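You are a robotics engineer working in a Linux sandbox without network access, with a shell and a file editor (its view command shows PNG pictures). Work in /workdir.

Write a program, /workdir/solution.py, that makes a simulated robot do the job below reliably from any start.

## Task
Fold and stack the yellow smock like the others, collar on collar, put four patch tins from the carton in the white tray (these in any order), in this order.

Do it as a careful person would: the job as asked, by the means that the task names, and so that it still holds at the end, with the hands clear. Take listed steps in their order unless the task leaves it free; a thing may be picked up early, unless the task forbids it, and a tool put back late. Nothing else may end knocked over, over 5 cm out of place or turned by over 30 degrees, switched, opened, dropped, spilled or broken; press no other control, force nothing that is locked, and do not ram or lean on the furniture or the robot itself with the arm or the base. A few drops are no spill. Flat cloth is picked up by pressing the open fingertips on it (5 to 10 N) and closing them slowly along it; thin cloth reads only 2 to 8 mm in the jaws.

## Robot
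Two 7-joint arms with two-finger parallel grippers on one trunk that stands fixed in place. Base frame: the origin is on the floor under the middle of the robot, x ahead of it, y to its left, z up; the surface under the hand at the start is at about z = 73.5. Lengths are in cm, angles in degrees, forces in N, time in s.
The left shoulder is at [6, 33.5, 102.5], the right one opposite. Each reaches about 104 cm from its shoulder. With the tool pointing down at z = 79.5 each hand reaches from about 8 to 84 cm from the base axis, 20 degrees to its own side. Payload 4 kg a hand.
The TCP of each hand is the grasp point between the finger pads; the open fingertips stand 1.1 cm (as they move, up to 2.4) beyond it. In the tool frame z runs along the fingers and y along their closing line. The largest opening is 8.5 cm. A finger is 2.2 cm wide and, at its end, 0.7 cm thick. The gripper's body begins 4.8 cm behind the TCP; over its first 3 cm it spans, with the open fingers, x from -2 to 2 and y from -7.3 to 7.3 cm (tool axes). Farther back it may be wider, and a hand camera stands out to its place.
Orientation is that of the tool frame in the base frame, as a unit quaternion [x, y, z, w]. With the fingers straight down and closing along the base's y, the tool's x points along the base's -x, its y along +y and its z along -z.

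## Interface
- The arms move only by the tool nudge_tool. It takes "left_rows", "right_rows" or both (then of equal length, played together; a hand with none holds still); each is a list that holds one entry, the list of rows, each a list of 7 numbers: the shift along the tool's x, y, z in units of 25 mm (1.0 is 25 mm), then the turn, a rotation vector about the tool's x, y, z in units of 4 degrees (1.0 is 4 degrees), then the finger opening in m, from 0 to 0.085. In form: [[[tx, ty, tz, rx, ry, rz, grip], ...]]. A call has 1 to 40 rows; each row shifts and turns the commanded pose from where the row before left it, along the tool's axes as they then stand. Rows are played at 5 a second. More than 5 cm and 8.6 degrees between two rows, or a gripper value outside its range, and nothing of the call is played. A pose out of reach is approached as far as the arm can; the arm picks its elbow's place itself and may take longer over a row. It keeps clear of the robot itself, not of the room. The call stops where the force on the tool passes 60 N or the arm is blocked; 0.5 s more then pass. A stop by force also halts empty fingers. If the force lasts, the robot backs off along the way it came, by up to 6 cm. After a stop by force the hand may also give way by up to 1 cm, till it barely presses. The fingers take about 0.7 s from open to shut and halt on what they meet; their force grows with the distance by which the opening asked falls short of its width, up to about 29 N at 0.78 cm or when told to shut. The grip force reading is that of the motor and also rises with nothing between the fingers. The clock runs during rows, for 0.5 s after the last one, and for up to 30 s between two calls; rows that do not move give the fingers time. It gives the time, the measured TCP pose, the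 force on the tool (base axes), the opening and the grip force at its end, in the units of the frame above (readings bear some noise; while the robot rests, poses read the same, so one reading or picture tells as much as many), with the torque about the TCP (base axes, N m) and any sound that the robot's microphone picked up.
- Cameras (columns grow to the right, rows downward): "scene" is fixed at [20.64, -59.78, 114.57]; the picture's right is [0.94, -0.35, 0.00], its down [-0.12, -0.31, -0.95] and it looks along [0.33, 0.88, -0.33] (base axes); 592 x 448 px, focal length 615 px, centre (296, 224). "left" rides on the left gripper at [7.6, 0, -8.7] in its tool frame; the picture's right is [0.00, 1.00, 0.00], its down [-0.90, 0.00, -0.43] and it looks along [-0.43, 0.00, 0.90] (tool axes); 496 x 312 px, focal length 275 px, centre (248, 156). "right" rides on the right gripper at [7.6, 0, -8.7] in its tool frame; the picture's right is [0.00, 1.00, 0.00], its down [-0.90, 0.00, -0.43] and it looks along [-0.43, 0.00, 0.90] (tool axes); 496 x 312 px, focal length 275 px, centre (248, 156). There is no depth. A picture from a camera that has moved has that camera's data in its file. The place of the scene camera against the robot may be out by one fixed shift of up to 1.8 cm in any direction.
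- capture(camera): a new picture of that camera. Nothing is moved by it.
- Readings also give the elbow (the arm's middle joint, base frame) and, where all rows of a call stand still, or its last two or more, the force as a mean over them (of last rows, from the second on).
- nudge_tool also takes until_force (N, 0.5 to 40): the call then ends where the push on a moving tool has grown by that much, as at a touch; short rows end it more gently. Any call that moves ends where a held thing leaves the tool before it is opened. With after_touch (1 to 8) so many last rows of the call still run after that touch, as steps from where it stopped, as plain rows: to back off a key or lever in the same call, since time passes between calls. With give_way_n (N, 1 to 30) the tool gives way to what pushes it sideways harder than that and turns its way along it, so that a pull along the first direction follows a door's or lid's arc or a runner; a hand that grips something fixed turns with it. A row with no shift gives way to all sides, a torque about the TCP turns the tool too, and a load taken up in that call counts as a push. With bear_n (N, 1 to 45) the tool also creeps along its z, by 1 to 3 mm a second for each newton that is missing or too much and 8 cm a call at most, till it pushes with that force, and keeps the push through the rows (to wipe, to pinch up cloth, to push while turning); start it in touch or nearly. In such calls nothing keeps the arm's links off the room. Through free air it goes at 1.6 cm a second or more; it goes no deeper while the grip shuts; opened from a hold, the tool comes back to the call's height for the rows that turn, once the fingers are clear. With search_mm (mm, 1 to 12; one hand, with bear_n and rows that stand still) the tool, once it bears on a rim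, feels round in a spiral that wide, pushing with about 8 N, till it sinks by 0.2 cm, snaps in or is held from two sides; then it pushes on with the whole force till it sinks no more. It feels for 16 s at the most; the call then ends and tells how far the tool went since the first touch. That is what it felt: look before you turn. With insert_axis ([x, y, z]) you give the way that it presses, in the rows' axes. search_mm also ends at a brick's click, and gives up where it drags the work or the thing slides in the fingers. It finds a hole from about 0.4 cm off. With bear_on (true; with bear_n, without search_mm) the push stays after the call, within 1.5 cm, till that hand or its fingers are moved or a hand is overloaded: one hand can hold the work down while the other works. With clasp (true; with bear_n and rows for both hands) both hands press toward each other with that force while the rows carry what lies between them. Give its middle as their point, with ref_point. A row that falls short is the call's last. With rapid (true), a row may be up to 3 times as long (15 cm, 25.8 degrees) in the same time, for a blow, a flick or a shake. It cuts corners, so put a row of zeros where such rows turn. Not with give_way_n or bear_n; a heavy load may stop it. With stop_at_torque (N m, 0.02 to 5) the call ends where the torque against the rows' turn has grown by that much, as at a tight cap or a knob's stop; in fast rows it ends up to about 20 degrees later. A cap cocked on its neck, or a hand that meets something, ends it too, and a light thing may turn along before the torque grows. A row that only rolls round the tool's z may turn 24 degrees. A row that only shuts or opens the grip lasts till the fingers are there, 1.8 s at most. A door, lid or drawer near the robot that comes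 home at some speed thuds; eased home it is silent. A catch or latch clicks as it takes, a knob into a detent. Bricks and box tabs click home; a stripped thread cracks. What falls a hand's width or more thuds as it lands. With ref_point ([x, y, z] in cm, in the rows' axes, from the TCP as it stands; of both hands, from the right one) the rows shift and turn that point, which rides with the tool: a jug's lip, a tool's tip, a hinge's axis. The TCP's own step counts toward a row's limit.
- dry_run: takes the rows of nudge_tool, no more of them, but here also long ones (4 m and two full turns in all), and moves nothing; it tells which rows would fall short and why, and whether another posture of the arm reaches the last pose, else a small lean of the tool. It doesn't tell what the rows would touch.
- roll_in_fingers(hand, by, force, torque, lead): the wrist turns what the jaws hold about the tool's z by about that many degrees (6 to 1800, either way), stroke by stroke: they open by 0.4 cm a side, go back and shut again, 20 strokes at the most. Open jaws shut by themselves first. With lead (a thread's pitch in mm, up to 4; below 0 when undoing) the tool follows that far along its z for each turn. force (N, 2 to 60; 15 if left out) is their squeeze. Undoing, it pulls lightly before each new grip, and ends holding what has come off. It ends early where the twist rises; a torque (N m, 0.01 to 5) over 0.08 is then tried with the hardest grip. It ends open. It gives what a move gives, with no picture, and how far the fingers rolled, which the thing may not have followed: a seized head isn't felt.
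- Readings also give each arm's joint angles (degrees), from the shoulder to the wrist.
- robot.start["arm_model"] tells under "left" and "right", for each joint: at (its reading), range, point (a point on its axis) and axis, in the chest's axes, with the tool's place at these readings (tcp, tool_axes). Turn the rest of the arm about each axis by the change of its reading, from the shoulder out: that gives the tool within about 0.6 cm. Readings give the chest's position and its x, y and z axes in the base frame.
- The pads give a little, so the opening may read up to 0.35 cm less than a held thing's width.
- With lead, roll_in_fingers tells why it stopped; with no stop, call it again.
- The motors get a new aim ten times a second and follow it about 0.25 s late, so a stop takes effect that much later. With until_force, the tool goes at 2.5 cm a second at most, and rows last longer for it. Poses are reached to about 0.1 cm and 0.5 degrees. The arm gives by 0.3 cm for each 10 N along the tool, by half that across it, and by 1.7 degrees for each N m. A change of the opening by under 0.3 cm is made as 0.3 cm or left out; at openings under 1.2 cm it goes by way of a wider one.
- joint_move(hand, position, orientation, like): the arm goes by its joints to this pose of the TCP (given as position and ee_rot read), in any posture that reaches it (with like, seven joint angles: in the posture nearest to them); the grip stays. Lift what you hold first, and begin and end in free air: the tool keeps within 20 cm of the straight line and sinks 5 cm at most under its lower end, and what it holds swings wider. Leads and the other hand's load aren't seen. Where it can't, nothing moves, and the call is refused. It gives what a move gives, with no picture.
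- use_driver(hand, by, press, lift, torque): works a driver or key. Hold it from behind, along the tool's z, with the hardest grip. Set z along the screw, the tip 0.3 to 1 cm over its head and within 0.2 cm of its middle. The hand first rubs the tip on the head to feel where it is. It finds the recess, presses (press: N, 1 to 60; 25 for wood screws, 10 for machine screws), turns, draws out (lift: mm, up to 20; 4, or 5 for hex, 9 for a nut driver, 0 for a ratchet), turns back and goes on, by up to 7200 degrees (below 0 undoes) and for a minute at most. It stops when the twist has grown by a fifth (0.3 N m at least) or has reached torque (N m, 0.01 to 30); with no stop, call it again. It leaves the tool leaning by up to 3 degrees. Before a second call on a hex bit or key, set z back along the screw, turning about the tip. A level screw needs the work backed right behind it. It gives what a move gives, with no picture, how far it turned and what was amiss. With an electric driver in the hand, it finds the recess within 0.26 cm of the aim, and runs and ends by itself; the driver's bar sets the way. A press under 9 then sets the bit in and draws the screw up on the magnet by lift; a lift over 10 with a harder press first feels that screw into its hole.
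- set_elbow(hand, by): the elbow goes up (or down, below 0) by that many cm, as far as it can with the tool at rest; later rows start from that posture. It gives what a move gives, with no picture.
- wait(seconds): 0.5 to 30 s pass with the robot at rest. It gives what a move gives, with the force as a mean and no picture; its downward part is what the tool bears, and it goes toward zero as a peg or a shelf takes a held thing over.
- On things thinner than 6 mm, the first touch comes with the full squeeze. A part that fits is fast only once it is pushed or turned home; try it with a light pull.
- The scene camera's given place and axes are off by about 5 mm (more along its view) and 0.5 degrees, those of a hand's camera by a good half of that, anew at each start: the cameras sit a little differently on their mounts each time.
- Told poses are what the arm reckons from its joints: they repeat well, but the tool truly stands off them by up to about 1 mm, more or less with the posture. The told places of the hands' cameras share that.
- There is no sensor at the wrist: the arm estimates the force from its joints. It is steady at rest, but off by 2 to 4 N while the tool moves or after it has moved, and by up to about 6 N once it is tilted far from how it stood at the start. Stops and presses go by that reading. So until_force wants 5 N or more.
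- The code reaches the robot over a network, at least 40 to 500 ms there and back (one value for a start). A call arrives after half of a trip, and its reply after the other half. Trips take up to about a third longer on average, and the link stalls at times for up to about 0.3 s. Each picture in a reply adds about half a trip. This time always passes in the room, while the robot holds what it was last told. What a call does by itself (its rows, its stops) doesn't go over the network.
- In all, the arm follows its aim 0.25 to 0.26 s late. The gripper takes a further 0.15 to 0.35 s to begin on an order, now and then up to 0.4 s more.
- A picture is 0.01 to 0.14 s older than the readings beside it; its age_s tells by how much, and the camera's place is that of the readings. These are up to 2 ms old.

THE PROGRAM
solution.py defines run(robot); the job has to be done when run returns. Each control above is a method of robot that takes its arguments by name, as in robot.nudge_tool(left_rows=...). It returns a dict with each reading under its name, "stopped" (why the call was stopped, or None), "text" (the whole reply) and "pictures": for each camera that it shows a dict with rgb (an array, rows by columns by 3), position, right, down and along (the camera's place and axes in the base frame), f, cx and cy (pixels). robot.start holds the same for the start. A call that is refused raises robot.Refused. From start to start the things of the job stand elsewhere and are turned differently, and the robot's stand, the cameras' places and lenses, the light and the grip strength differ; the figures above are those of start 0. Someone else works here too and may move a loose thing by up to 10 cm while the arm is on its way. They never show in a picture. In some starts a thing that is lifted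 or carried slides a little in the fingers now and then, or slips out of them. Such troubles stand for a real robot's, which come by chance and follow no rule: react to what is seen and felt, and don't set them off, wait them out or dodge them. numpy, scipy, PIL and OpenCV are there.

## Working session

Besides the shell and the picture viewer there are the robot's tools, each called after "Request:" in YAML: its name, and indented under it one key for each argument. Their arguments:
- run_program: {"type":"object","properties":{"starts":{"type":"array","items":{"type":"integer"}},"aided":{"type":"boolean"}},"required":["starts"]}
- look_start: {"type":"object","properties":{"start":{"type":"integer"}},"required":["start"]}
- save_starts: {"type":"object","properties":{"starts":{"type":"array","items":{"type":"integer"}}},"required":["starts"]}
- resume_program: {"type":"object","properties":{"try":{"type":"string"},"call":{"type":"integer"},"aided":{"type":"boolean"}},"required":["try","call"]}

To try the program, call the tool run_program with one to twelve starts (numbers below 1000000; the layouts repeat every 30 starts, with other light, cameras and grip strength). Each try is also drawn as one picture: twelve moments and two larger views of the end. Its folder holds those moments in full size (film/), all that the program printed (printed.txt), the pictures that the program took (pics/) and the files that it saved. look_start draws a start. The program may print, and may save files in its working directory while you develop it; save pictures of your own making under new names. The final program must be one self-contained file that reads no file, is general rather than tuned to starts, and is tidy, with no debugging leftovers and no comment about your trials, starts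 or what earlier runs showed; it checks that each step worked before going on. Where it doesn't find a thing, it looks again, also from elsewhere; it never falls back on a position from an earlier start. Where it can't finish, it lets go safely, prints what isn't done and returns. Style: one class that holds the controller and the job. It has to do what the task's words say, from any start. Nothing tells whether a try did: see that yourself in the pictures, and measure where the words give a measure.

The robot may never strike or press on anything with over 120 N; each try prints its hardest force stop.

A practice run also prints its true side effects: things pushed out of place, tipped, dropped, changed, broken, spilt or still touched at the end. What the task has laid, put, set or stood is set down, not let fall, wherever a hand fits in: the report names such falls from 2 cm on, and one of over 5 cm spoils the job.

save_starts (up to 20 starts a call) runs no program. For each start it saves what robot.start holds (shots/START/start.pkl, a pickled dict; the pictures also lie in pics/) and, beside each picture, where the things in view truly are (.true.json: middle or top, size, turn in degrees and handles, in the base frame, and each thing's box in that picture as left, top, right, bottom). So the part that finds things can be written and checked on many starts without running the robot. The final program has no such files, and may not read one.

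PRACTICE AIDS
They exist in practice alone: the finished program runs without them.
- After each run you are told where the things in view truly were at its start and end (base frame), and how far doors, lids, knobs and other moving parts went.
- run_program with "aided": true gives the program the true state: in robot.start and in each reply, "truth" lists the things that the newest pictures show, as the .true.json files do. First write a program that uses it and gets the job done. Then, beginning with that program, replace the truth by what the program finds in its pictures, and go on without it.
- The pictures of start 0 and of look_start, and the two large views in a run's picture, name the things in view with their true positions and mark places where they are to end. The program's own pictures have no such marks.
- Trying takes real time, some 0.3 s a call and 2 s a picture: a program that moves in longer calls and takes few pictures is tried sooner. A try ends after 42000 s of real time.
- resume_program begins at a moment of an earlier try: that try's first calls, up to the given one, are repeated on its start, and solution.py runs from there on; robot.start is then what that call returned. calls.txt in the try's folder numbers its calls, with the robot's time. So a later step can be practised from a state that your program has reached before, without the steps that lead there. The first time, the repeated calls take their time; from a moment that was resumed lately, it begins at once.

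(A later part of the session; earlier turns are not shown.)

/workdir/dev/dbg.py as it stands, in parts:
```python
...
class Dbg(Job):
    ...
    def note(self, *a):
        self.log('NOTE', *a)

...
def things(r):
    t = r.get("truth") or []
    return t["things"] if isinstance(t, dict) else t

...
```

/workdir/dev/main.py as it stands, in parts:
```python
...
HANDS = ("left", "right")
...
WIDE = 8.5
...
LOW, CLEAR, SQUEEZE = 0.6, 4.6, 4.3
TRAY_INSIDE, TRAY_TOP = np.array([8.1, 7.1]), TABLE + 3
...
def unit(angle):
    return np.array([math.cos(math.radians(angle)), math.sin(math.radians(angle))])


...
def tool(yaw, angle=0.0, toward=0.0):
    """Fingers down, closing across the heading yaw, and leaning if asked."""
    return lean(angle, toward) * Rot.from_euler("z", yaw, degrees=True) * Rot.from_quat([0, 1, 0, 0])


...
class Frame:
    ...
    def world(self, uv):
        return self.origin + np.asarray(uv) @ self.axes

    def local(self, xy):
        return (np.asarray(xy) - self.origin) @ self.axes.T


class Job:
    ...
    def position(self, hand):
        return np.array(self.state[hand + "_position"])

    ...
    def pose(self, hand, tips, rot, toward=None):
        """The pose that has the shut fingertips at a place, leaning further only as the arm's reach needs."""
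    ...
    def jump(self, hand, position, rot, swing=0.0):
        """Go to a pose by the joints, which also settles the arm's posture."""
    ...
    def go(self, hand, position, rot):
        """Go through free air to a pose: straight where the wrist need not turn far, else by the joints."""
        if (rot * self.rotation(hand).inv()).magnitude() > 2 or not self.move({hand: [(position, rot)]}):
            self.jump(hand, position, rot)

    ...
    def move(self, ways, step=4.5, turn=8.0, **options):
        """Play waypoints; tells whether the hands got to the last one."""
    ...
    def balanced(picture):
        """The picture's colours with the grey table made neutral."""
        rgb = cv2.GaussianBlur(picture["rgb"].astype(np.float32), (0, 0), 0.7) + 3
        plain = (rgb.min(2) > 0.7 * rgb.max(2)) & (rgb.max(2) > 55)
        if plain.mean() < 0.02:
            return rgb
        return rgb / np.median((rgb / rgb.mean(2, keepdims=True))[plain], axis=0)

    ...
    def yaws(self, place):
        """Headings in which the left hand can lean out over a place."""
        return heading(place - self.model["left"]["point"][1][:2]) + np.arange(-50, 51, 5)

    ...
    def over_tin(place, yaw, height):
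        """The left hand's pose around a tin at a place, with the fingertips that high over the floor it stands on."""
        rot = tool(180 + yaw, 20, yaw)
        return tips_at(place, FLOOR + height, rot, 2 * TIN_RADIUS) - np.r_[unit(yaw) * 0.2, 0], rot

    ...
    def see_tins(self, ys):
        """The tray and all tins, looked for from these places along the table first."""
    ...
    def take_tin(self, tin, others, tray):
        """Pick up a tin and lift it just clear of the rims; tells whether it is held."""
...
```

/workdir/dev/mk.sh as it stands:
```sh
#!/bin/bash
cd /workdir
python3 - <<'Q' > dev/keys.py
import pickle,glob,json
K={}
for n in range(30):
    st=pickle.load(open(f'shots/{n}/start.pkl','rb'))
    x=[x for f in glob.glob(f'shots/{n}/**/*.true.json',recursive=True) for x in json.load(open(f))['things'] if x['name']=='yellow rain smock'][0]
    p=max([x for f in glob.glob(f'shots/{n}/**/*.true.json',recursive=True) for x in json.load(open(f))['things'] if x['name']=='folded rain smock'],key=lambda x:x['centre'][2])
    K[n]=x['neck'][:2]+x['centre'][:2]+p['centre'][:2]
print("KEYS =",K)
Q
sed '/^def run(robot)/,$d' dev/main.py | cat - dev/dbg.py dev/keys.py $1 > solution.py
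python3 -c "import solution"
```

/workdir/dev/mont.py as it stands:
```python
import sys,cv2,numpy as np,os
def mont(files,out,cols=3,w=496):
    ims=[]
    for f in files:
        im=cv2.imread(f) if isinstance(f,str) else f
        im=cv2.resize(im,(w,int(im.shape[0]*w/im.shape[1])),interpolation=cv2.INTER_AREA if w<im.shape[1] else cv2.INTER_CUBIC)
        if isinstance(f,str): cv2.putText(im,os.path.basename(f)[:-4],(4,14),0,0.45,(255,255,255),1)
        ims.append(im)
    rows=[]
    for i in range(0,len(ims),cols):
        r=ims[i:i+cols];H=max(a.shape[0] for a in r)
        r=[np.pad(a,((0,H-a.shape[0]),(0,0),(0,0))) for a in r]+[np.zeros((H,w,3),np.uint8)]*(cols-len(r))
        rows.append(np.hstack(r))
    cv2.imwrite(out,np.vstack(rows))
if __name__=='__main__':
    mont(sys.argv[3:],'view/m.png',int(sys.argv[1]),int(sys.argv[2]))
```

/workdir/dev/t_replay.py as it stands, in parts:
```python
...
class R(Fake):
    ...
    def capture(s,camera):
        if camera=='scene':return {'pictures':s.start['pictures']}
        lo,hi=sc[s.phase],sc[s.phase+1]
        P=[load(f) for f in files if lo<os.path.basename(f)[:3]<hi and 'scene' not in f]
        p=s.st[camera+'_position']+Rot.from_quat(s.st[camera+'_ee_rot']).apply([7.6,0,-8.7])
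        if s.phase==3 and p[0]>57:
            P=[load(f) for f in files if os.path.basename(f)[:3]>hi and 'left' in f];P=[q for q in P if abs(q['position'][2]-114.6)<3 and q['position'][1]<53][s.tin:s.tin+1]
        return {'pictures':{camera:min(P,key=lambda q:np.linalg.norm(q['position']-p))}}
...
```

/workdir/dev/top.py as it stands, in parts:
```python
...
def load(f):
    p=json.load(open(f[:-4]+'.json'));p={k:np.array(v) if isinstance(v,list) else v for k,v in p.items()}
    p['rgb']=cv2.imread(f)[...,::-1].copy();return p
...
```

```bash
cd /workdir; cp dev/main.py dev/main_012.py; cat > dev/h6.py <<'E'
import pickle
def run(robot):
    j = Dbg(robot)
    rng = np.random.default_rng(int(abs(robot.start["pictures"]["scene"]["position"][0]) * 1000))
    j.move({hand: [(np.r_[j.position(hand)[:2], 108],)] for hand in HANDS})
    j.jump("right", (38, -25, 105), tool(180, 5))
    j.jump("left", (42, 36, 112), tool(180, 5))
    truth = {}
    def shot(x, y, z):
        j.go("left", *j.pose("left", np.array([x, y, z - 2.4]), tool(180, np.interp(x, [40, 60], [5, 22]))))
        r = robot.capture(camera="left")
        return r["pictures"]["left"], things(r)
    tins, tray = j.see_tins((25, 50))
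    mid = np.mean(tins, 0)
    tins = sorted(tins, key=lambda t: np.linalg.norm(t - tray.origin))
    data, landed = [], []
    rimpt = None
    for k, tin in enumerate(tins):
        others = tins[k + 1:] + landed
        if not j.take_tin(tin, others, tray):
            j.move({"left": [(j.position("left") + [0, 0, 7],), (None, None, WIDE)]}, step=2.5)
            continue
        goal = tray.world(rng.uniform(-1, 1, 2) * [6, 5])
        line = [tin + (goal - tin) * s for s in np.linspace(0, 1, 200)]
        edge = next(p for p in line if (np.abs(tray.local(p)) < TRAY_INSIDE + 0.2).all())
        d = (goal - tin) / np.linalg.norm(goal - tin)
        kind = rng.choice(["rim", "rim", "rim", "tin", "carton"])
        place = edge + d * rng.uniform(-2.6, 1.8)
        if kind == "tin" and others:
            o = others[rng.integers(len(others))]
            place = o + unit(rng.uniform(0, 360)) * rng.uniform(1.5, 4.3)
        if kind == "carton":
            place = next(p for p in line if np.linalg.norm(p - mid) > 9.5) + d * rng.uniform(-2.2, 2.2)
        yaw = j.yaws(place)[rng.integers(4, 17)]
        j.move({"left": [j.over_tin(place - d * 5, yaw, CLEAR)]}, step=2.5)
        step = rng.choice([0.01, 1.0, 2.0])
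        j.move({"left": [j.over_tin(place - d * step * 2.5, yaw, CLEAR)]}, step=2.5)
        j.move({"left": [j.over_tin(place + d * step * (i - 1.5), yaw, CLEAR) + (5.4 if i > 0 else SQUEEZE,) for i in range(5)]}, step=2.5)
        j.move({"left": [(j.position("left") + [0, 0, 7],), (None, None, WIDE)]}, step=2.5)
        shots = [shot(65, y, 104) for y in (mid[1], tray.origin[1])]
        T = {tuple(x["centre"]): x for s in shots for x in s[1] if x["name"] == "patch tin"}
        new = max(T.values(), key=lambda x: min([np.linalg.norm(np.array(x["centre"][:2]) - o) for o in others] + [99]))
        x, y = new["centre"][:2]
        try:
            shots += [shot(x + dx, y + dy, 98) for dx, dy in ((-3, 13), (-13, 0), (-3, -13), (-3, 0), (4, 0))]
        except Failure:
            pass
        landed.append(np.array([x, y]))
        j.note("drop", kind, step, tray.local(place).round(1), "->", tray.local([x, y]).round(1), new["centre"][2], new["tilt"], {k: v for k, v in new.items() if k not in ("name", "box", "size", "centre", "tilt")})
        data.append((new, shots))
        pickle.dump(data, open("drops.pkl", "wb"))
E
bash dev/mk.sh dev/h6.py
```

```text
(no output)
```

Request:
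run_program:
  starts: [90,91,92,93,94,95,96,97]
  aided: true

```text
start 90: the program ran to its end; ended at 154 s after 103 calls; force stops 0; side effects: patch tin was let fall 3 cm into its place; picture: runs/013_start90/film.png
truly, at the start (base frame, cm): yellow rain smock middle [51.0, -7.1, 73.9], its own corners (two of the hem, then the upper outer ends) [[26.1, 12.6, 74.2], [24.1, -23.1, 74.7], [61.8, -34.9, 74.5], [64.9, 19.4, 74.5]], the middle of its top edge [73.3, -8.3, 73.7], 100% lying open; patch tin middle [75.4, 35.1, 75.2], turned 61.0 degrees; white tray top [65.3, 57.9, 73.9], turned -90.0 degrees; patch tin middle [64.3, 30.1, 75.2], turned 84.0 degrees; patch tin middle [72.1, 26.9, 75.2], turned 38.0 degrees; patch tin middle [67.7, 38.3, 75.2], turned 107.0 degrees; folded rain smock middle [39.2, 44.9, 79.6], turned -97.0 degrees; folded rain smock middle [40.0, 45.5, 77.5], turned -96.0 degrees; folded rain smock middle [39.0, 44.9, 75.6], turned -98.0 degrees; brown work board middle [39.4, 44.9, 74.0], turned -97.0 degrees; order tray middle [65.3, 57.9, 75.0], turned -90.0 degrees; carton middle [69.9, 32.6, 74.2], turned 68.0 degrees
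truly, at the end (base frame, cm): yellow rain smock middle [51.0, -7.1, 73.9], its own corners (two of the hem, then the upper outer ends) [[26.1, 12.6, 74.2], [24.1, -23.1, 74.7], [61.8, -34.9, 74.5], [64.9, 19.4, 74.5]], the middle of its top edge [73.3, -8.3, 73.7], 100% lying open; patch tin middle [57.2, 46.9, 76.0], turned 0.0 degrees; white tray top [64.7, 62.5, 73.9], turned -84.0 degrees; patch tin middle [70.5, 52.3, 76.2], turned 71.0 degrees; patch tin middle [65.4, 39.7, 75.8], turned 93.0 degrees; patch tin middle [60.5, 50.5, 76.0], turned -31.0 degrees; order tray middle [64.7, 62.5, 75.0], turned -84.0 degrees; carton middle [69.9, 32.6, 74.2], turned 68.0 degrees; folded rain smock middle [39.2, 44.9, 79.6], turned -97.0 degrees; folded rain smock middle [40.0, 45.5, 77.5], turned -96.0 degrees; folded rain smock middle [39.0, 44.9, 75.6], turned -98.0 degrees; brown work board middle [39.4, 44.9, 74.0], turned -97.0 degrees

start 91: the program ran to its end; ended at 144 s after 103 calls; force stops 0; side effects: patch tin was let fall 2 cm into its place; picture: runs/013_start91/film.png
truly, at the start (base frame, cm): yellow rain smock middle [51.0, -12.0, 73.9], its own corners (two of the hem, then the upper outer ends) [[24.5, 5.3, 74.2], [25.6, -30.4, 74.7], [64.3, -38.7, 74.5], [62.4, 15.6, 74.5]], the middle of its top edge [73.4, -11.2, 73.7], 100% lying open; patch tin middle [68.9, 29.4, 75.2], turned -149.0 degrees; white tray top [74.0, 47.4, 73.9], turned -89.0 degrees; patch tin middle [71.9, 17.6, 75.2], turned -80.0 degrees; patch tin middle [64.6, 21.7, 75.2], turned -126.0 degrees; patch tin middle [76.2, 25.3, 75.2], turned -103.0 degrees; folded rain smock middle [35.8, 30.1, 79.6], turned -89.0 degrees; folded rain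 smock middle [36.0, 31.0, 77.5], turned -89.0 degrees; folded rain smock middle [35.6, 30.0, 75.6], turned -90.0 degrees; brown work board middle [36.0, 30.1, 74.0], turned -90.0 degrees; order tray middle [74.0, 47.4, 75.0], turned -89.0 degrees; carton middle [70.4, 23.5, 74.2], turned -119.0 degrees
truly, at the end (base frame, cm): yellow rain smock middle [51.0, -12.0, 73.9], its own corners (two of the hem, then the upper outer ends) [[24.5, 5.3, 74.2], [25.6, -30.4, 74.7], [64.3, -38.7, 74.5], [62.4, 15.6, 74.5]], the middle of its top edge [73.4, -11.2, 73.7], 100% lying open; patch tin middle [74.9, 20.7, 75.2], turned -167.0 degrees; white tray top [74.0, 47.4, 73.9], turned -89.0 degrees; patch tin middle [72.7, 28.0, 75.2], turned -150.0 degrees; patch tin middle [67.1, 32.0, 75.8], turned -124.0 degrees; patch tin middle [72.3, 36.8, 76.0], turned -19.0 degrees; order tray middle [74.0, 47.4, 75.0], turned -89.0 degrees; carton middle [70.4, 23.5, 74.2], turned -119.0 degrees; folded rain smock middle [35.8, 30.1, 79.6], turned -89.0 degrees

start 92: the program ran to its end; ended at 133 s after 82 calls; force stops 0; side effects: none; picture: runs/013_start92/film.png
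truly, at the start (base frame, cm): yellow rain smock middle [51.0, -2.0, 73.9], its own corners (two of the hem, then the upper outer ends) [[25.2, 16.3, 74.2], [24.9, -19.4, 74.7], [63.1, -29.3, 74.5], [63.5, 25.1, 74.5]], the middle of its top edge [73.4, -2.2, 73.7], 100% lying open; patch tin middle [74.3, 26.4, 75.2], turned -49.0 degrees; white tray top [64.3, 60.4, 73.9], turned -102.0 degrees; patch tin middle [79.9, 32.7, 75.2], turned -3.0 degrees; patch tin middle [73.3, 38.5, 75.2], turned -26.0 degrees; patch tin middle [67.7, 32.3, 75.2], turned -72.0 degrees; order tray middle [64.3, 60.4, 75.0], turned -102.0 degrees; folded rain smock middle [36.2, 37.7, 79.6], turned -86.0 degrees; folded rain smock middle [36.2, 39.0, 77.5], turned -86.0 degrees; folded rain smock middle [36.0, 37.7, 75.6], turned -87.0 degrees; brown work board middle [36.4, 37.8, 74.0], turned -86.0 degrees; carton middle [73.8, 32.5, 74.2], turned -42.0 degrees
truly, at the end (base frame, cm): yellow rain smock middle [51.0, -2.0, 73.9], its own corners (two of the hem, then the upper outer ends) [[25.2, 16.3, 74.2], [24.9, -19.4, 74.7], [63.1, -29.3, 74.5], [63.5, 25.1, 74.5]], the middle of its top edge [73.4, -2.2, 73.7], 100% lying open; patch tin middle [67.6, 65.4, 76.4], turned -109.0 degrees; white tray top [64.3, 60.4, 73.9], turned -102.0 degrees; patch tin middle [60.3, 49.2, 76.0], turned -8.0 degrees; patch tin middle [76.7, 38.2, 76.4], turned 100.0 degrees; patch tin middle [73.0, 26.3, 75.2], turned -43.0 degrees; carton middle [73.9, 32.4, 74.2], turned -41.0 degrees; order tray middle [64.3, 60.4, 75.0], turned -102.0 degrees; folded rain smock middle [36.2, 37.7, 79.6], turned -86.0 degrees; folded rain smock middle [36.2, 39.0, 77.5], turned -86.0 degrees;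 folded rain smock middle [36.0, 37.7, 75.6], turned -87.0 degrees; brown work board middle [36.4, 37.8, 74.0], turned -86.0 degrees

start 93: the program ran to its end; ended at 149 s after 103 calls; force stops 0; side effects: patch tin was let fall 3 cm into its place; picture: runs/013_start93/film.png
truly, at the start (base frame, cm): yellow rain smock middle [49.2, -17.0, 73.9], its own corners (two of the hem, then the upper outer ends) [[74.5, -35.9, 74.2], [75.6, -0.2, 74.7], [37.6, 10.6, 74.5], [36.0, -43.8, 74.5]], the middle of its top edge [26.8, -16.3, 73.7], 100% lying open; patch tin middle [69.8, 25.7, 75.2], turned -10.0 degrees; white tray top [68.1, 46.0, 73.9], turned -77.0 degrees; patch tin middle [66.0, 18.2, 75.2], turned -56.0 degrees; patch tin middle [73.9, 14.3, 75.2], turned -33.0 degrees; patch tin middle [77.6, 21.8, 75.2], turned 13.0 degrees; folded rain smock middle [38.1, 25.6, 79.6], turned -89.0 degrees; folded rain smock middle [38.2, 26.6, 77.5], turned -88.0 degrees; folded rain smock middle [37.8, 25.5, 75.6], turned -90.0 degrees; brown work board middle [38.3, 25.6, 74.0], turned -89.0 degrees; order tray middle [68.1, 46.0, 75.0], turned -77.0 degrees; carton middle [71.8, 20.0, 74.2], turned -26.0 degrees
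truly, at the end (base frame, cm): yellow rain smock middle [49.2, -17.0, 73.9], its own corners (two of the hem, then the upper outer ends) [[74.5, -35.9, 74.2], [75.6, -0.2, 74.7], [37.6, 10.6, 74.5], [36.0, -43.8, 74.5]], the middle of its top edge [26.8, -16.3, 73.7], 100% lying open; patch tin middle [65.7, 33.1, 76.4], turned -14.0 degrees; white tray top [68.1, 46.0, 73.9], turned -77.0 degrees; patch tin middle [70.5, 43.3, 76.4], turned -29.0 degrees; patch tin middle [64.2, 28.9, 75.8], turned 18.0 degrees; patch tin middle [64.6, 41.6, 76.4], turned 173.0 degrees; carton middle [70.9, 24.2, 74.2], turned -14.0 degrees; order tray middle [68.1, 46.0, 75.0], turned -77.0 degrees; folded rain smock middle [38.1, 25.6, 79.6], turned -89.0 degrees; folded rain smock middle [38.2, 26.6, 77.5], turned -88.0 degrees; folded rain smock middle [37.8, 25.5, 75.6], turned -90.0 degrees; brown work board middle [38.3, 25.6, 74.0], turned -89.0 degrees

start 94: the program ran to its end; ended at 104 s after 69 calls; force stops 0; side effects: patch tin was let fall 3 cm into its place; patch tin was let fall 4 cm into its place; picture: runs/013_start94/film.png
truly, at the start (base frame, cm): yellow rain smock middle [49.2, -12.0, 73.9], its own corners (two of the hem, then the upper outer ends) [[74.8, -30.5, 74.2], [75.4, 5.2, 74.7], [37.2, 15.3, 74.5], [36.4, -39.0, 74.5]], the middle of its top edge [26.8, -11.7, 73.7], 100% lying open; patch tin middle [73.3, 15.8, 75.2], turned 169.0 degrees; white tray top [70.1, 51.1, 73.9], turned -76.0 degrees; patch tin middle [69.2, 27.3, 75.2], turned 146.0 degrees; patch tin middle [65.4, 19.8, 75.2], turned -168.0 degrees; patch tin middle [77.1, 23.3, 75.2], turned 123.0 degrees; order tray middle [70.1, 51.1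, 75.0], turned -76.0 degrees; folded rain smock middle [38.5, 32.9, 79.6], turned -89.0 degrees; folded rain smock middle [38.7, 33.9, 77.5], turned -89.0 degrees; folded rain smock middle [38.3, 32.9, 75.6], turned -90.0 degrees; brown work board middle [38.7, 33.0, 74.0], turned -90.0 degrees; carton middle [71.3, 21.5, 74.2], turned 153.0 degrees
truly, at the end (base frame, cm): yellow rain smock middle [49.2, -12.0, 73.9], its own corners (two of the hem, then the upper outer ends) [[74.8, -30.5, 74.2], [75.4, 5.2, 74.7], [37.2, 15.3, 74.5], [36.4, -39.0, 74.5]], the middle of its top edge [26.8, -11.7, 73.7], 100% lying open; patch tin middle [69.3, 35.1, 75.5], turned -72.0 degrees; patch tin middle [74.8, 31.0, 75.8], turned 128.0 degrees; patch tin middle [73.2, 15.8, 75.2], turned 173.0 degrees; patch tin middle [65.4, 19.7, 75.2], turned -168.0 degrees; carton middle [71.3, 21.5, 74.2], turned 153.0 degrees; order tray middle [70.1, 51.1, 75.0], turned -76.0 degrees; folded rain smock middle [38.5, 32.9, 79.6], turned -89.0 degrees; folded rain smock middle [38.7, 33.9, 77.5], turned -89.0 degrees; brown work board middle [38.7, 33.0, 74.0], turned -90.0 degrees; folded rain smock middle [38.3, 32.9, 75.6], turned -90.0 degrees

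start 95: the program ran to its end; ended at 149 s after 103 calls; force stops 0; side effects: patch tin was let fall 3 cm into its place; picture: runs/013_start95/film.png
truly, at the start (base frame, cm): yellow rain smock middle [49.2, -17.1, 73.9], its own corners (two of the hem, then the upper outer ends) [[76.5, -33.1, 74.2], [73.6, 2.6, 74.7], [34.6, 9.0, 74.5], [39.1, -45.2, 74.5]], the middle of its top edge [26.8, -18.9, 73.7], 100% lying open; patch tin middle [61.6, 20.1, 75.2], turned 85.0 degrees; white tray top [66.3, 47.3, 73.9], turned -75.0 degrees; patch tin middle [72.6, 25.4, 75.2], turned 62.0 degrees; patch tin middle [69.5, 17.1, 75.2], turned 39.0 degrees; patch tin middle [64.8, 28.3, 75.2], turned 108.0 degrees; folded rain smock middle [37.4, 27.3, 79.6], turned -88.0 degrees; folded rain smock middle [37.4, 28.5, 77.5], turned -87.0 degrees; folded rain smock middle [37.1, 27.3, 75.6], turned -88.0 degrees; brown work board middle [37.6, 27.4, 74.0], turned -88.0 degrees; carton middle [67.1, 22.7, 74.2], turned 69.0 degrees; order tray middle [66.3, 47.3, 75.0], turned -75.0 degrees
truly, at the end (base frame, cm): yellow rain smock middle [49.2, -17.1, 73.9], its own corners (two of the hem, then the upper outer ends) [[76.5, -33.1, 74.2], [73.6, 2.6, 74.7], [34.6, 9.0, 74.5], [39.1, -45.2, 74.5]], the middle of its top edge [26.8, -18.9, 73.7], 100% lying open; patch tin middle [64.2, 31.8, 75.8], turned 114.0 degrees; white tray top [66.2, 48.8, 73.9], turned -74.0 degrees; patch tin middle [71.3, 36.5, 74.8], turned -19.0 degrees; patch tin middle [63.6, 47.0, 75.2], turned -92.0 degrees; patch tin middle [72.1, 40.3, 77.7], turned 7.0 degrees; order tray middle [66.2, 48.8, 75.0], turned -74.0 degrees; carton middle [67.1,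 22.7, 74.2], turned 69.0 degrees; folded rain smock middle [37.4, 27.3, 79.6], turned -88.0 degrees; folded rain smock middle [37.4, 28.5, 77.5], turned -87.0 degrees; folded rain smock middle [37.1, 27.3, 75.6], turned -88.0 degrees; brown work board middle [37.6, 27.4, 74.0], turned -88.0 degrees

start 96: the program ran to its end; ended at 141 s after 103 calls; force stops 0; side effects: tin carton was pushed out of place; patch tin was let fall 3 cm into its place; picture: runs/013_start96/film.png
truly, at the start (base frame, cm): yellow rain smock middle [49.2, -17.0, 73.9], its own corners (two of the hem, then the upper outer ends) [[75.2, -35.1, 74.2], [75.0, 0.7, 74.7], [36.7, 10.1, 74.5], [36.9, -44.2, 74.5]], the middle of its top edge [26.8, -17.1, 73.7], 100% lying open; patch tin middle [75.2, 18.4, 75.2], turned -5.0 degrees; white tray top [68.8, 49.9, 73.9], turned -108.0 degrees; patch tin middle [74.9, 26.8, 75.2], turned 41.0 degrees; patch tin middle [66.1, 26.5, 75.2], turned 18.0 degrees; patch tin middle [66.4, 18.1, 75.2], turned -28.0 degrees; folded rain smock middle [40.1, 25.1, 79.6], turned -90.0 degrees; folded rain smock middle [40.3, 26.1, 77.5], turned -89.0 degrees; folded rain smock middle [39.8, 25.1, 75.6], turned -91.0 degrees; brown work board middle [40.3, 25.2, 74.0], turned -90.0 degrees; order tray middle [68.8, 49.9, 75.0], turned -108.0 degrees; carton middle [70.7, 22.5, 74.2], turned 2.0 degrees
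truly, at the end (base frame, cm): yellow rain smock middle [49.2, -17.0, 73.9], its own corners (two of the hem, then the upper outer ends) [[75.2, -35.1, 74.2], [75.0, 0.7, 74.7], [36.7, 10.1, 74.5], [36.9, -44.2, 74.5]], the middle of its top edge [26.8, -17.1, 73.7], 100% lying open; patch tin middle [65.2, 41.9, 74.8], turned -41.0 degrees; white tray top [68.8, 52.3, 73.9], turned -107.0 degrees; patch tin middle [67.9, 39.1, 76.7], turned 129.0 degrees; patch tin middle [69.4, 34.0, 75.2], turned 21.0 degrees; patch tin middle [73.3, 39.0, 75.7], turned 39.0 degrees; order tray middle [68.8, 52.3, 75.0], turned -107.0 degrees; carton middle [68.5, 30.8, 74.2], turned 19.0 degrees; folded rain smock middle [40.1, 25.1, 79.6], turned -90.0 degrees; folded rain smock middle [40.3, 26.1, 77.5], turned -89.0 degrees; folded rain smock middle [39.8, 25.1, 75.6], turned -91.0 degrees; brown work board middle [40.3, 25.2, 74.0], turned -90.0 degrees

start 97: the program ran to its end; ended at 150 s after 103 calls; force stops 0; side effects: patch tin was let fall 3 cm into its place; picture: runs/013_start97/film.png
truly, at the start (base frame, cm): yellow rain smock middle [51.0, -16.9, 73.9], its own corners (two of the hem, then the upper outer ends) [[23.9, -0.5, 74.2], [26.2, -36.2, 74.7], [65.1, -43.2, 74.5], [61.5, 11.0, 74.5]], the middle of its top edge [73.3, -15.5, 73.7], 100% lying open; patch tin middle [78.1, 28.8, 75.2], turned 66.0 degrees; patch tin middle [81.8, 21.3, 75.2], turned 20.0 degrees; patch tin middle [70.2, 24.9, 75.2], turned 43.0 degrees; patch tin middle [74.0, 17.4, 75.2], turned -3.0 degrees; folded rain smock middle [38.2, 28.5, 79.6], turned -84.0 degrees; folded rain smock middle [38.1, 29.7, 77.5], turned -83.0 degrees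; folded rain smock middle [37.9, 28.4, 75.6], turned -85.0 degrees; brown work board middle [38.4, 28.5, 74.0], turned -84.0 degrees; order tray middle [69.9, 47.6, 75.0], turned -81.0 degrees; carton middle [76.0, 23.1, 74.2], turned 27.0 degrees
truly, at the end (base frame, cm): yellow rain smock middle [51.0, -16.9, 73.9], its own corners (two of the hem, then the upper outer ends) [[23.9, -0.5, 74.2], [26.2, -36.2, 74.7], [65.1, -43.2, 74.5], [61.5, 11.0, 74.5]], the middle of its top edge [73.3, -15.5, 73.7], 100% lying open; patch tin middle [86.3, 39.1, 76.0], turned -173.0 degrees; patch tin middle [70.7, 29.0, 75.9], turned 47.0 degrees; patch tin middle [72.4, 45.1, 76.4], turned -20.0 degrees; patch tin middle [68.6, 42.2, 76.4], turned 13.0 degrees; order tray middle [69.9, 47.6, 75.0], turned -81.0 degrees; carton middle [76.0, 23.1, 74.2], turned 27.0 degrees
```

```bash
cd /workdir; for s in 90 91 92 93 94 95 96 97; do grep -h "NOTE drop" runs/013_start$s/log.txt | sed "s/NOTE drop/$s/; s/'//g" | cut -c1-120; done; python3 - <<'Q'
import pickle,cv2,numpy as np,sys
sys.path.insert(0,'dev')
from mont import mont
ims=[]
for s in range(90,98):
    for k,(new,shots) in enumerate(pickle.load(open(f'runs/013_start{s}/drops.pkl','rb'))):
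        p=shots[min(5,len(shots)-1)][0]
        r=np.array(new['centre'])-p['position']; d=r@p['along']
        c=p['cx']+p['f']*(r@p['right'])/d; w=p['cy']+p['f']*(r@p['down'])/d
        im=cv2.getRectSubPix(np.ascontiguousarray(p['rgb'][...,::-1]),(120,120),(float(c),float(w)))
        im=cv2.resize(im,(220,220),interpolation=cv2.INTER_CUBIC)
        cv2.putText(im,f"{s}.{k} t{new['tilt']}",(4,14),0,0.5,(255,255,255),1)
        ims.append(im)
mont(ims,'view/m.png',8,220)
Q
```

```text
90 rim 0.01 [-10.4  -3.6] -> [-10.9  -2.9] 76.0 90 {yaw: -180.0, foot_top_z: [72.6, 79.4]}
90 rim 0.01 [-9.1 -5.3] -> [-10.9   7.9] 76.0 90 {yaw: 0.0, foot_top_z: [73.2, 78.8]}
90 carton 1.0 [-18.2   0.6] -> [-18.1  -0.3] 75.8 14 {yaw: 93.0, foot_top_z: [73.7, 77.8]}
90 rim 1.0 [-7.4 -2.9] -> [-5.5 -5.4] 76.2 44 {yaw: 71.0, foot_top_z: [73.1, 79.3]}
91 tin 1.0 [-26.4   0. ] -> [-26.5  -0.9] 76.6 49 {yaw: -177.0, foot_top_z: [73.6, 79.6]}
91 tin 1.0 [-28.    3.1] -> [-27.6   2.2] 77.8 0 {yaw: 177.0, foot_top_z: [76.5, 79.1]}
91 carton 1.0 [-15.6   7.3] -> [-16.1   7.3] 75.7 13 {yaw: -123.0, foot_top_z: [73.9, 77.6]}
91 rim 1.0 [-9.3 -0.3] -> [-11.    2.1] 76.0 90 {yaw: -19.0, foot_top_z: [72.7, 79.3]}
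92 rim 0.01 [-8. -2.] -> [ 5.5 -2.7] 76.4 90 {yaw: -109.0, foot_top_z: [72.9, 79.9]}
92 rim 0.01 [-8.6  1.5] -> [-11.9   1. ] 76.0 90 {yaw: -8.0, foot_top_z: [72.6, 79.4]}
92 tin 2.0 [-30.3 -20.3] -> [-19.2 -17.3] 76.4 90 {yaw: 100.0, foot_top_z: [73.0, 79.7]}
93 tin 1.0 [-27.8   8.8] -> [-26.9   7.7] 77.8 0 {yaw: -80.0, foot_top_z: [76.5, 79.1]}
93 rim 1.0 [-6.6 -1.1] -> [-4.  -1.1] 76.4 90 {yaw: -7.0, foot_top_z: [73.4, 79.4]}
93 carton 1.0 [-16.3   6.9] -> [-18.    6.9] 76.0 20 {yaw: 8.0, foot_top_z: [73.6, 78.4]}
93 rim 1.0 [-7.4  0.1] -> [-11.7   5.5] 76.4 90 {yaw: -14.0, foot_top_z: [72.8, 79.9]}
94 rim 2.0 [-10.3   5.4] -> [-15.1   4.8] 75.5 161 {yaw: -72.0, foot_top_z: [73.2, 77.9]}
94 carton 1.0 [-20.4   1.1] -> [-20.4   0.5] 75.8 29 {yaw: 128.0, foot_top_z: [73.1, 78.6]}
95 carton 0.01 [-13.9   5.2] -> [-14.6   5.8] 75.8 15 {yaw: 114.0, foot_top_z: [73.6, 77.9]}
95 rim 2.0 [-9.2  1. ] -> [-11.9   2.2] 76.0 90 {yaw: -39.0, foot_top_z: [72.6, 79.5]}
95 rim 2.0 [-7.3  3.2] -> [-0.7  2.8] 75.2 180 {yaw: -92.0, foot_top_z: [73.9, 76.5]}
95 rim 2.0 [-10.7   0.4] -> [-8.4 -0.7] 77.7 6 {yaw: 7.0, foot_top_z: [76.1, 79.2]}
96 rim 1.0 [-7.9 -0.3] -> [-10.8  -4. ] 74.8 0 {yaw: -50.0, foot_top_z: [73.5, 76.1]}
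96 carton 1.0 [-16.7 -10.5] -> [-17.5 -10.7] 75.8 14 {yaw: 89.0, foot_top_z: [73.9, 77.7]}
96 tin 0.01 [-16.  -10.1] -> [-23.9 -12.9] 76.4 90 {yaw: 2.0, foot_top_z: [73.7, 79.1]}
96 rim 2.0 [-7.5 -6.7] -> [-8.3  1.1] 74.8 0 {yaw: -41.0, foot_top_z: [73.5, 76.1]}
97 rim 2.0 [-10.1  -4.2] -> [-10.8  -9.5] 76.0 90 {yaw: 8.0, foot_top_z: [73.1, 78.9]}
97 carton 1.0 [-17.7   2.2] -> [-18.4   1.9] 75.9 19 {yaw: 47.0, foot_top_z: [73.7, 78.2]}
97 rim 2.0 [-6.8 -4.3] -> [-2.8 -2.4] 76.4 90 {yaw: -20.0, foot_top_z: [72.8, 79.9]}
97 rim 1.0 [-8.1  2. ] -> [-10.9 -15.2] 76.0 90 {yaw: -173.0, foot_top_z: [72.5, 79.5]}
```

View /workdir/view/m.png

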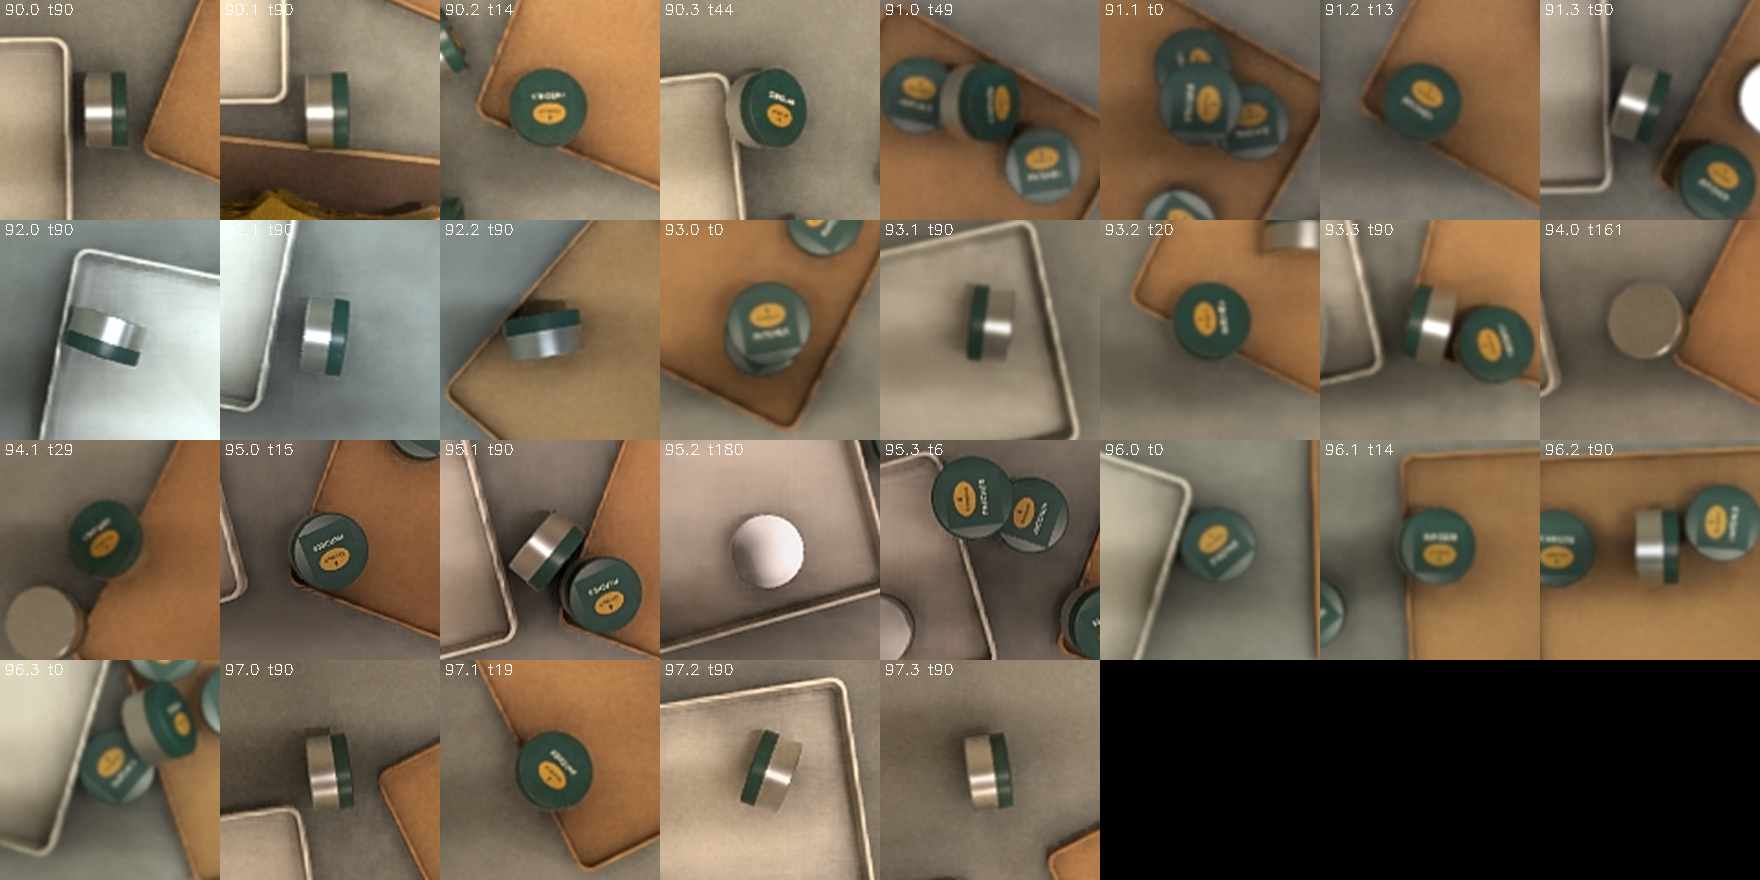

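```bash
cd /workdir; cat > dev/t_teal.py <<'E'
import pickle,cv2,numpy as np,sys
sys.path.insert(0,'dev')
from mont import mont
import main
J=main.Job
def teal(p):
    r,g,b=np.moveaxis(J.balanced(p),-1,0)
    return np.clip((g/r-1.03)/0.12,0,1)*(g>0.85*b)
ims=[]
for s,k in ((94,0),(95,2),(92,0),(91,1)):
    new,shots=pickle.load(open(f'runs/013_start{s}/drops.pkl','rb'))[k]
    for mode in (0,1):
      for p,_ in shots:
        r=np.array(new['centre'])-p['position']; d=r@p['along']
        c=p['cx']+p['f']*(r@p['right'])/d; w=p['cy']+p['f']*(r@p['down'])/d
        src=np.ascontiguousarray(p['rgb'][...,::-1]) if mode==0 else cv2.cvtColor((teal(p)*255).astype(np.uint8),cv2.COLOR_GRAY2BGR)
        im=cv2.getRectSubPix(src,(120,70),(float(c),float(w)))
        ims.append(cv2.resize(im,(240,140),interpolation=cv2.INTER_CUBIC))
mont(ims,'view/m.png',7,240)
E
python3 dev/t_teal.py; grep -h "NOTE down" runs/01[12]_*/log.txt | awk '{print $3}' | sort -n | uniq -c | tr '\n' ' '
```

```text
      3 0.02       1 0.03       5 0.04       1 0.05       5 0.06       7 0.07       5 0.08       4 0.09       8 0.1       5 0.11       2 0.12       2 0.13       3 0.14       9 0.15       3 0.16       7 0.18       3 0.19       1 0.2       1 0.21       1 0.22       1 0.23       1 0.24       1 0.25       1 0.28       1 0.31       1 0.44       2 0.45       1 0.5       1 0.58       1 2.74       2 2.75 
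```

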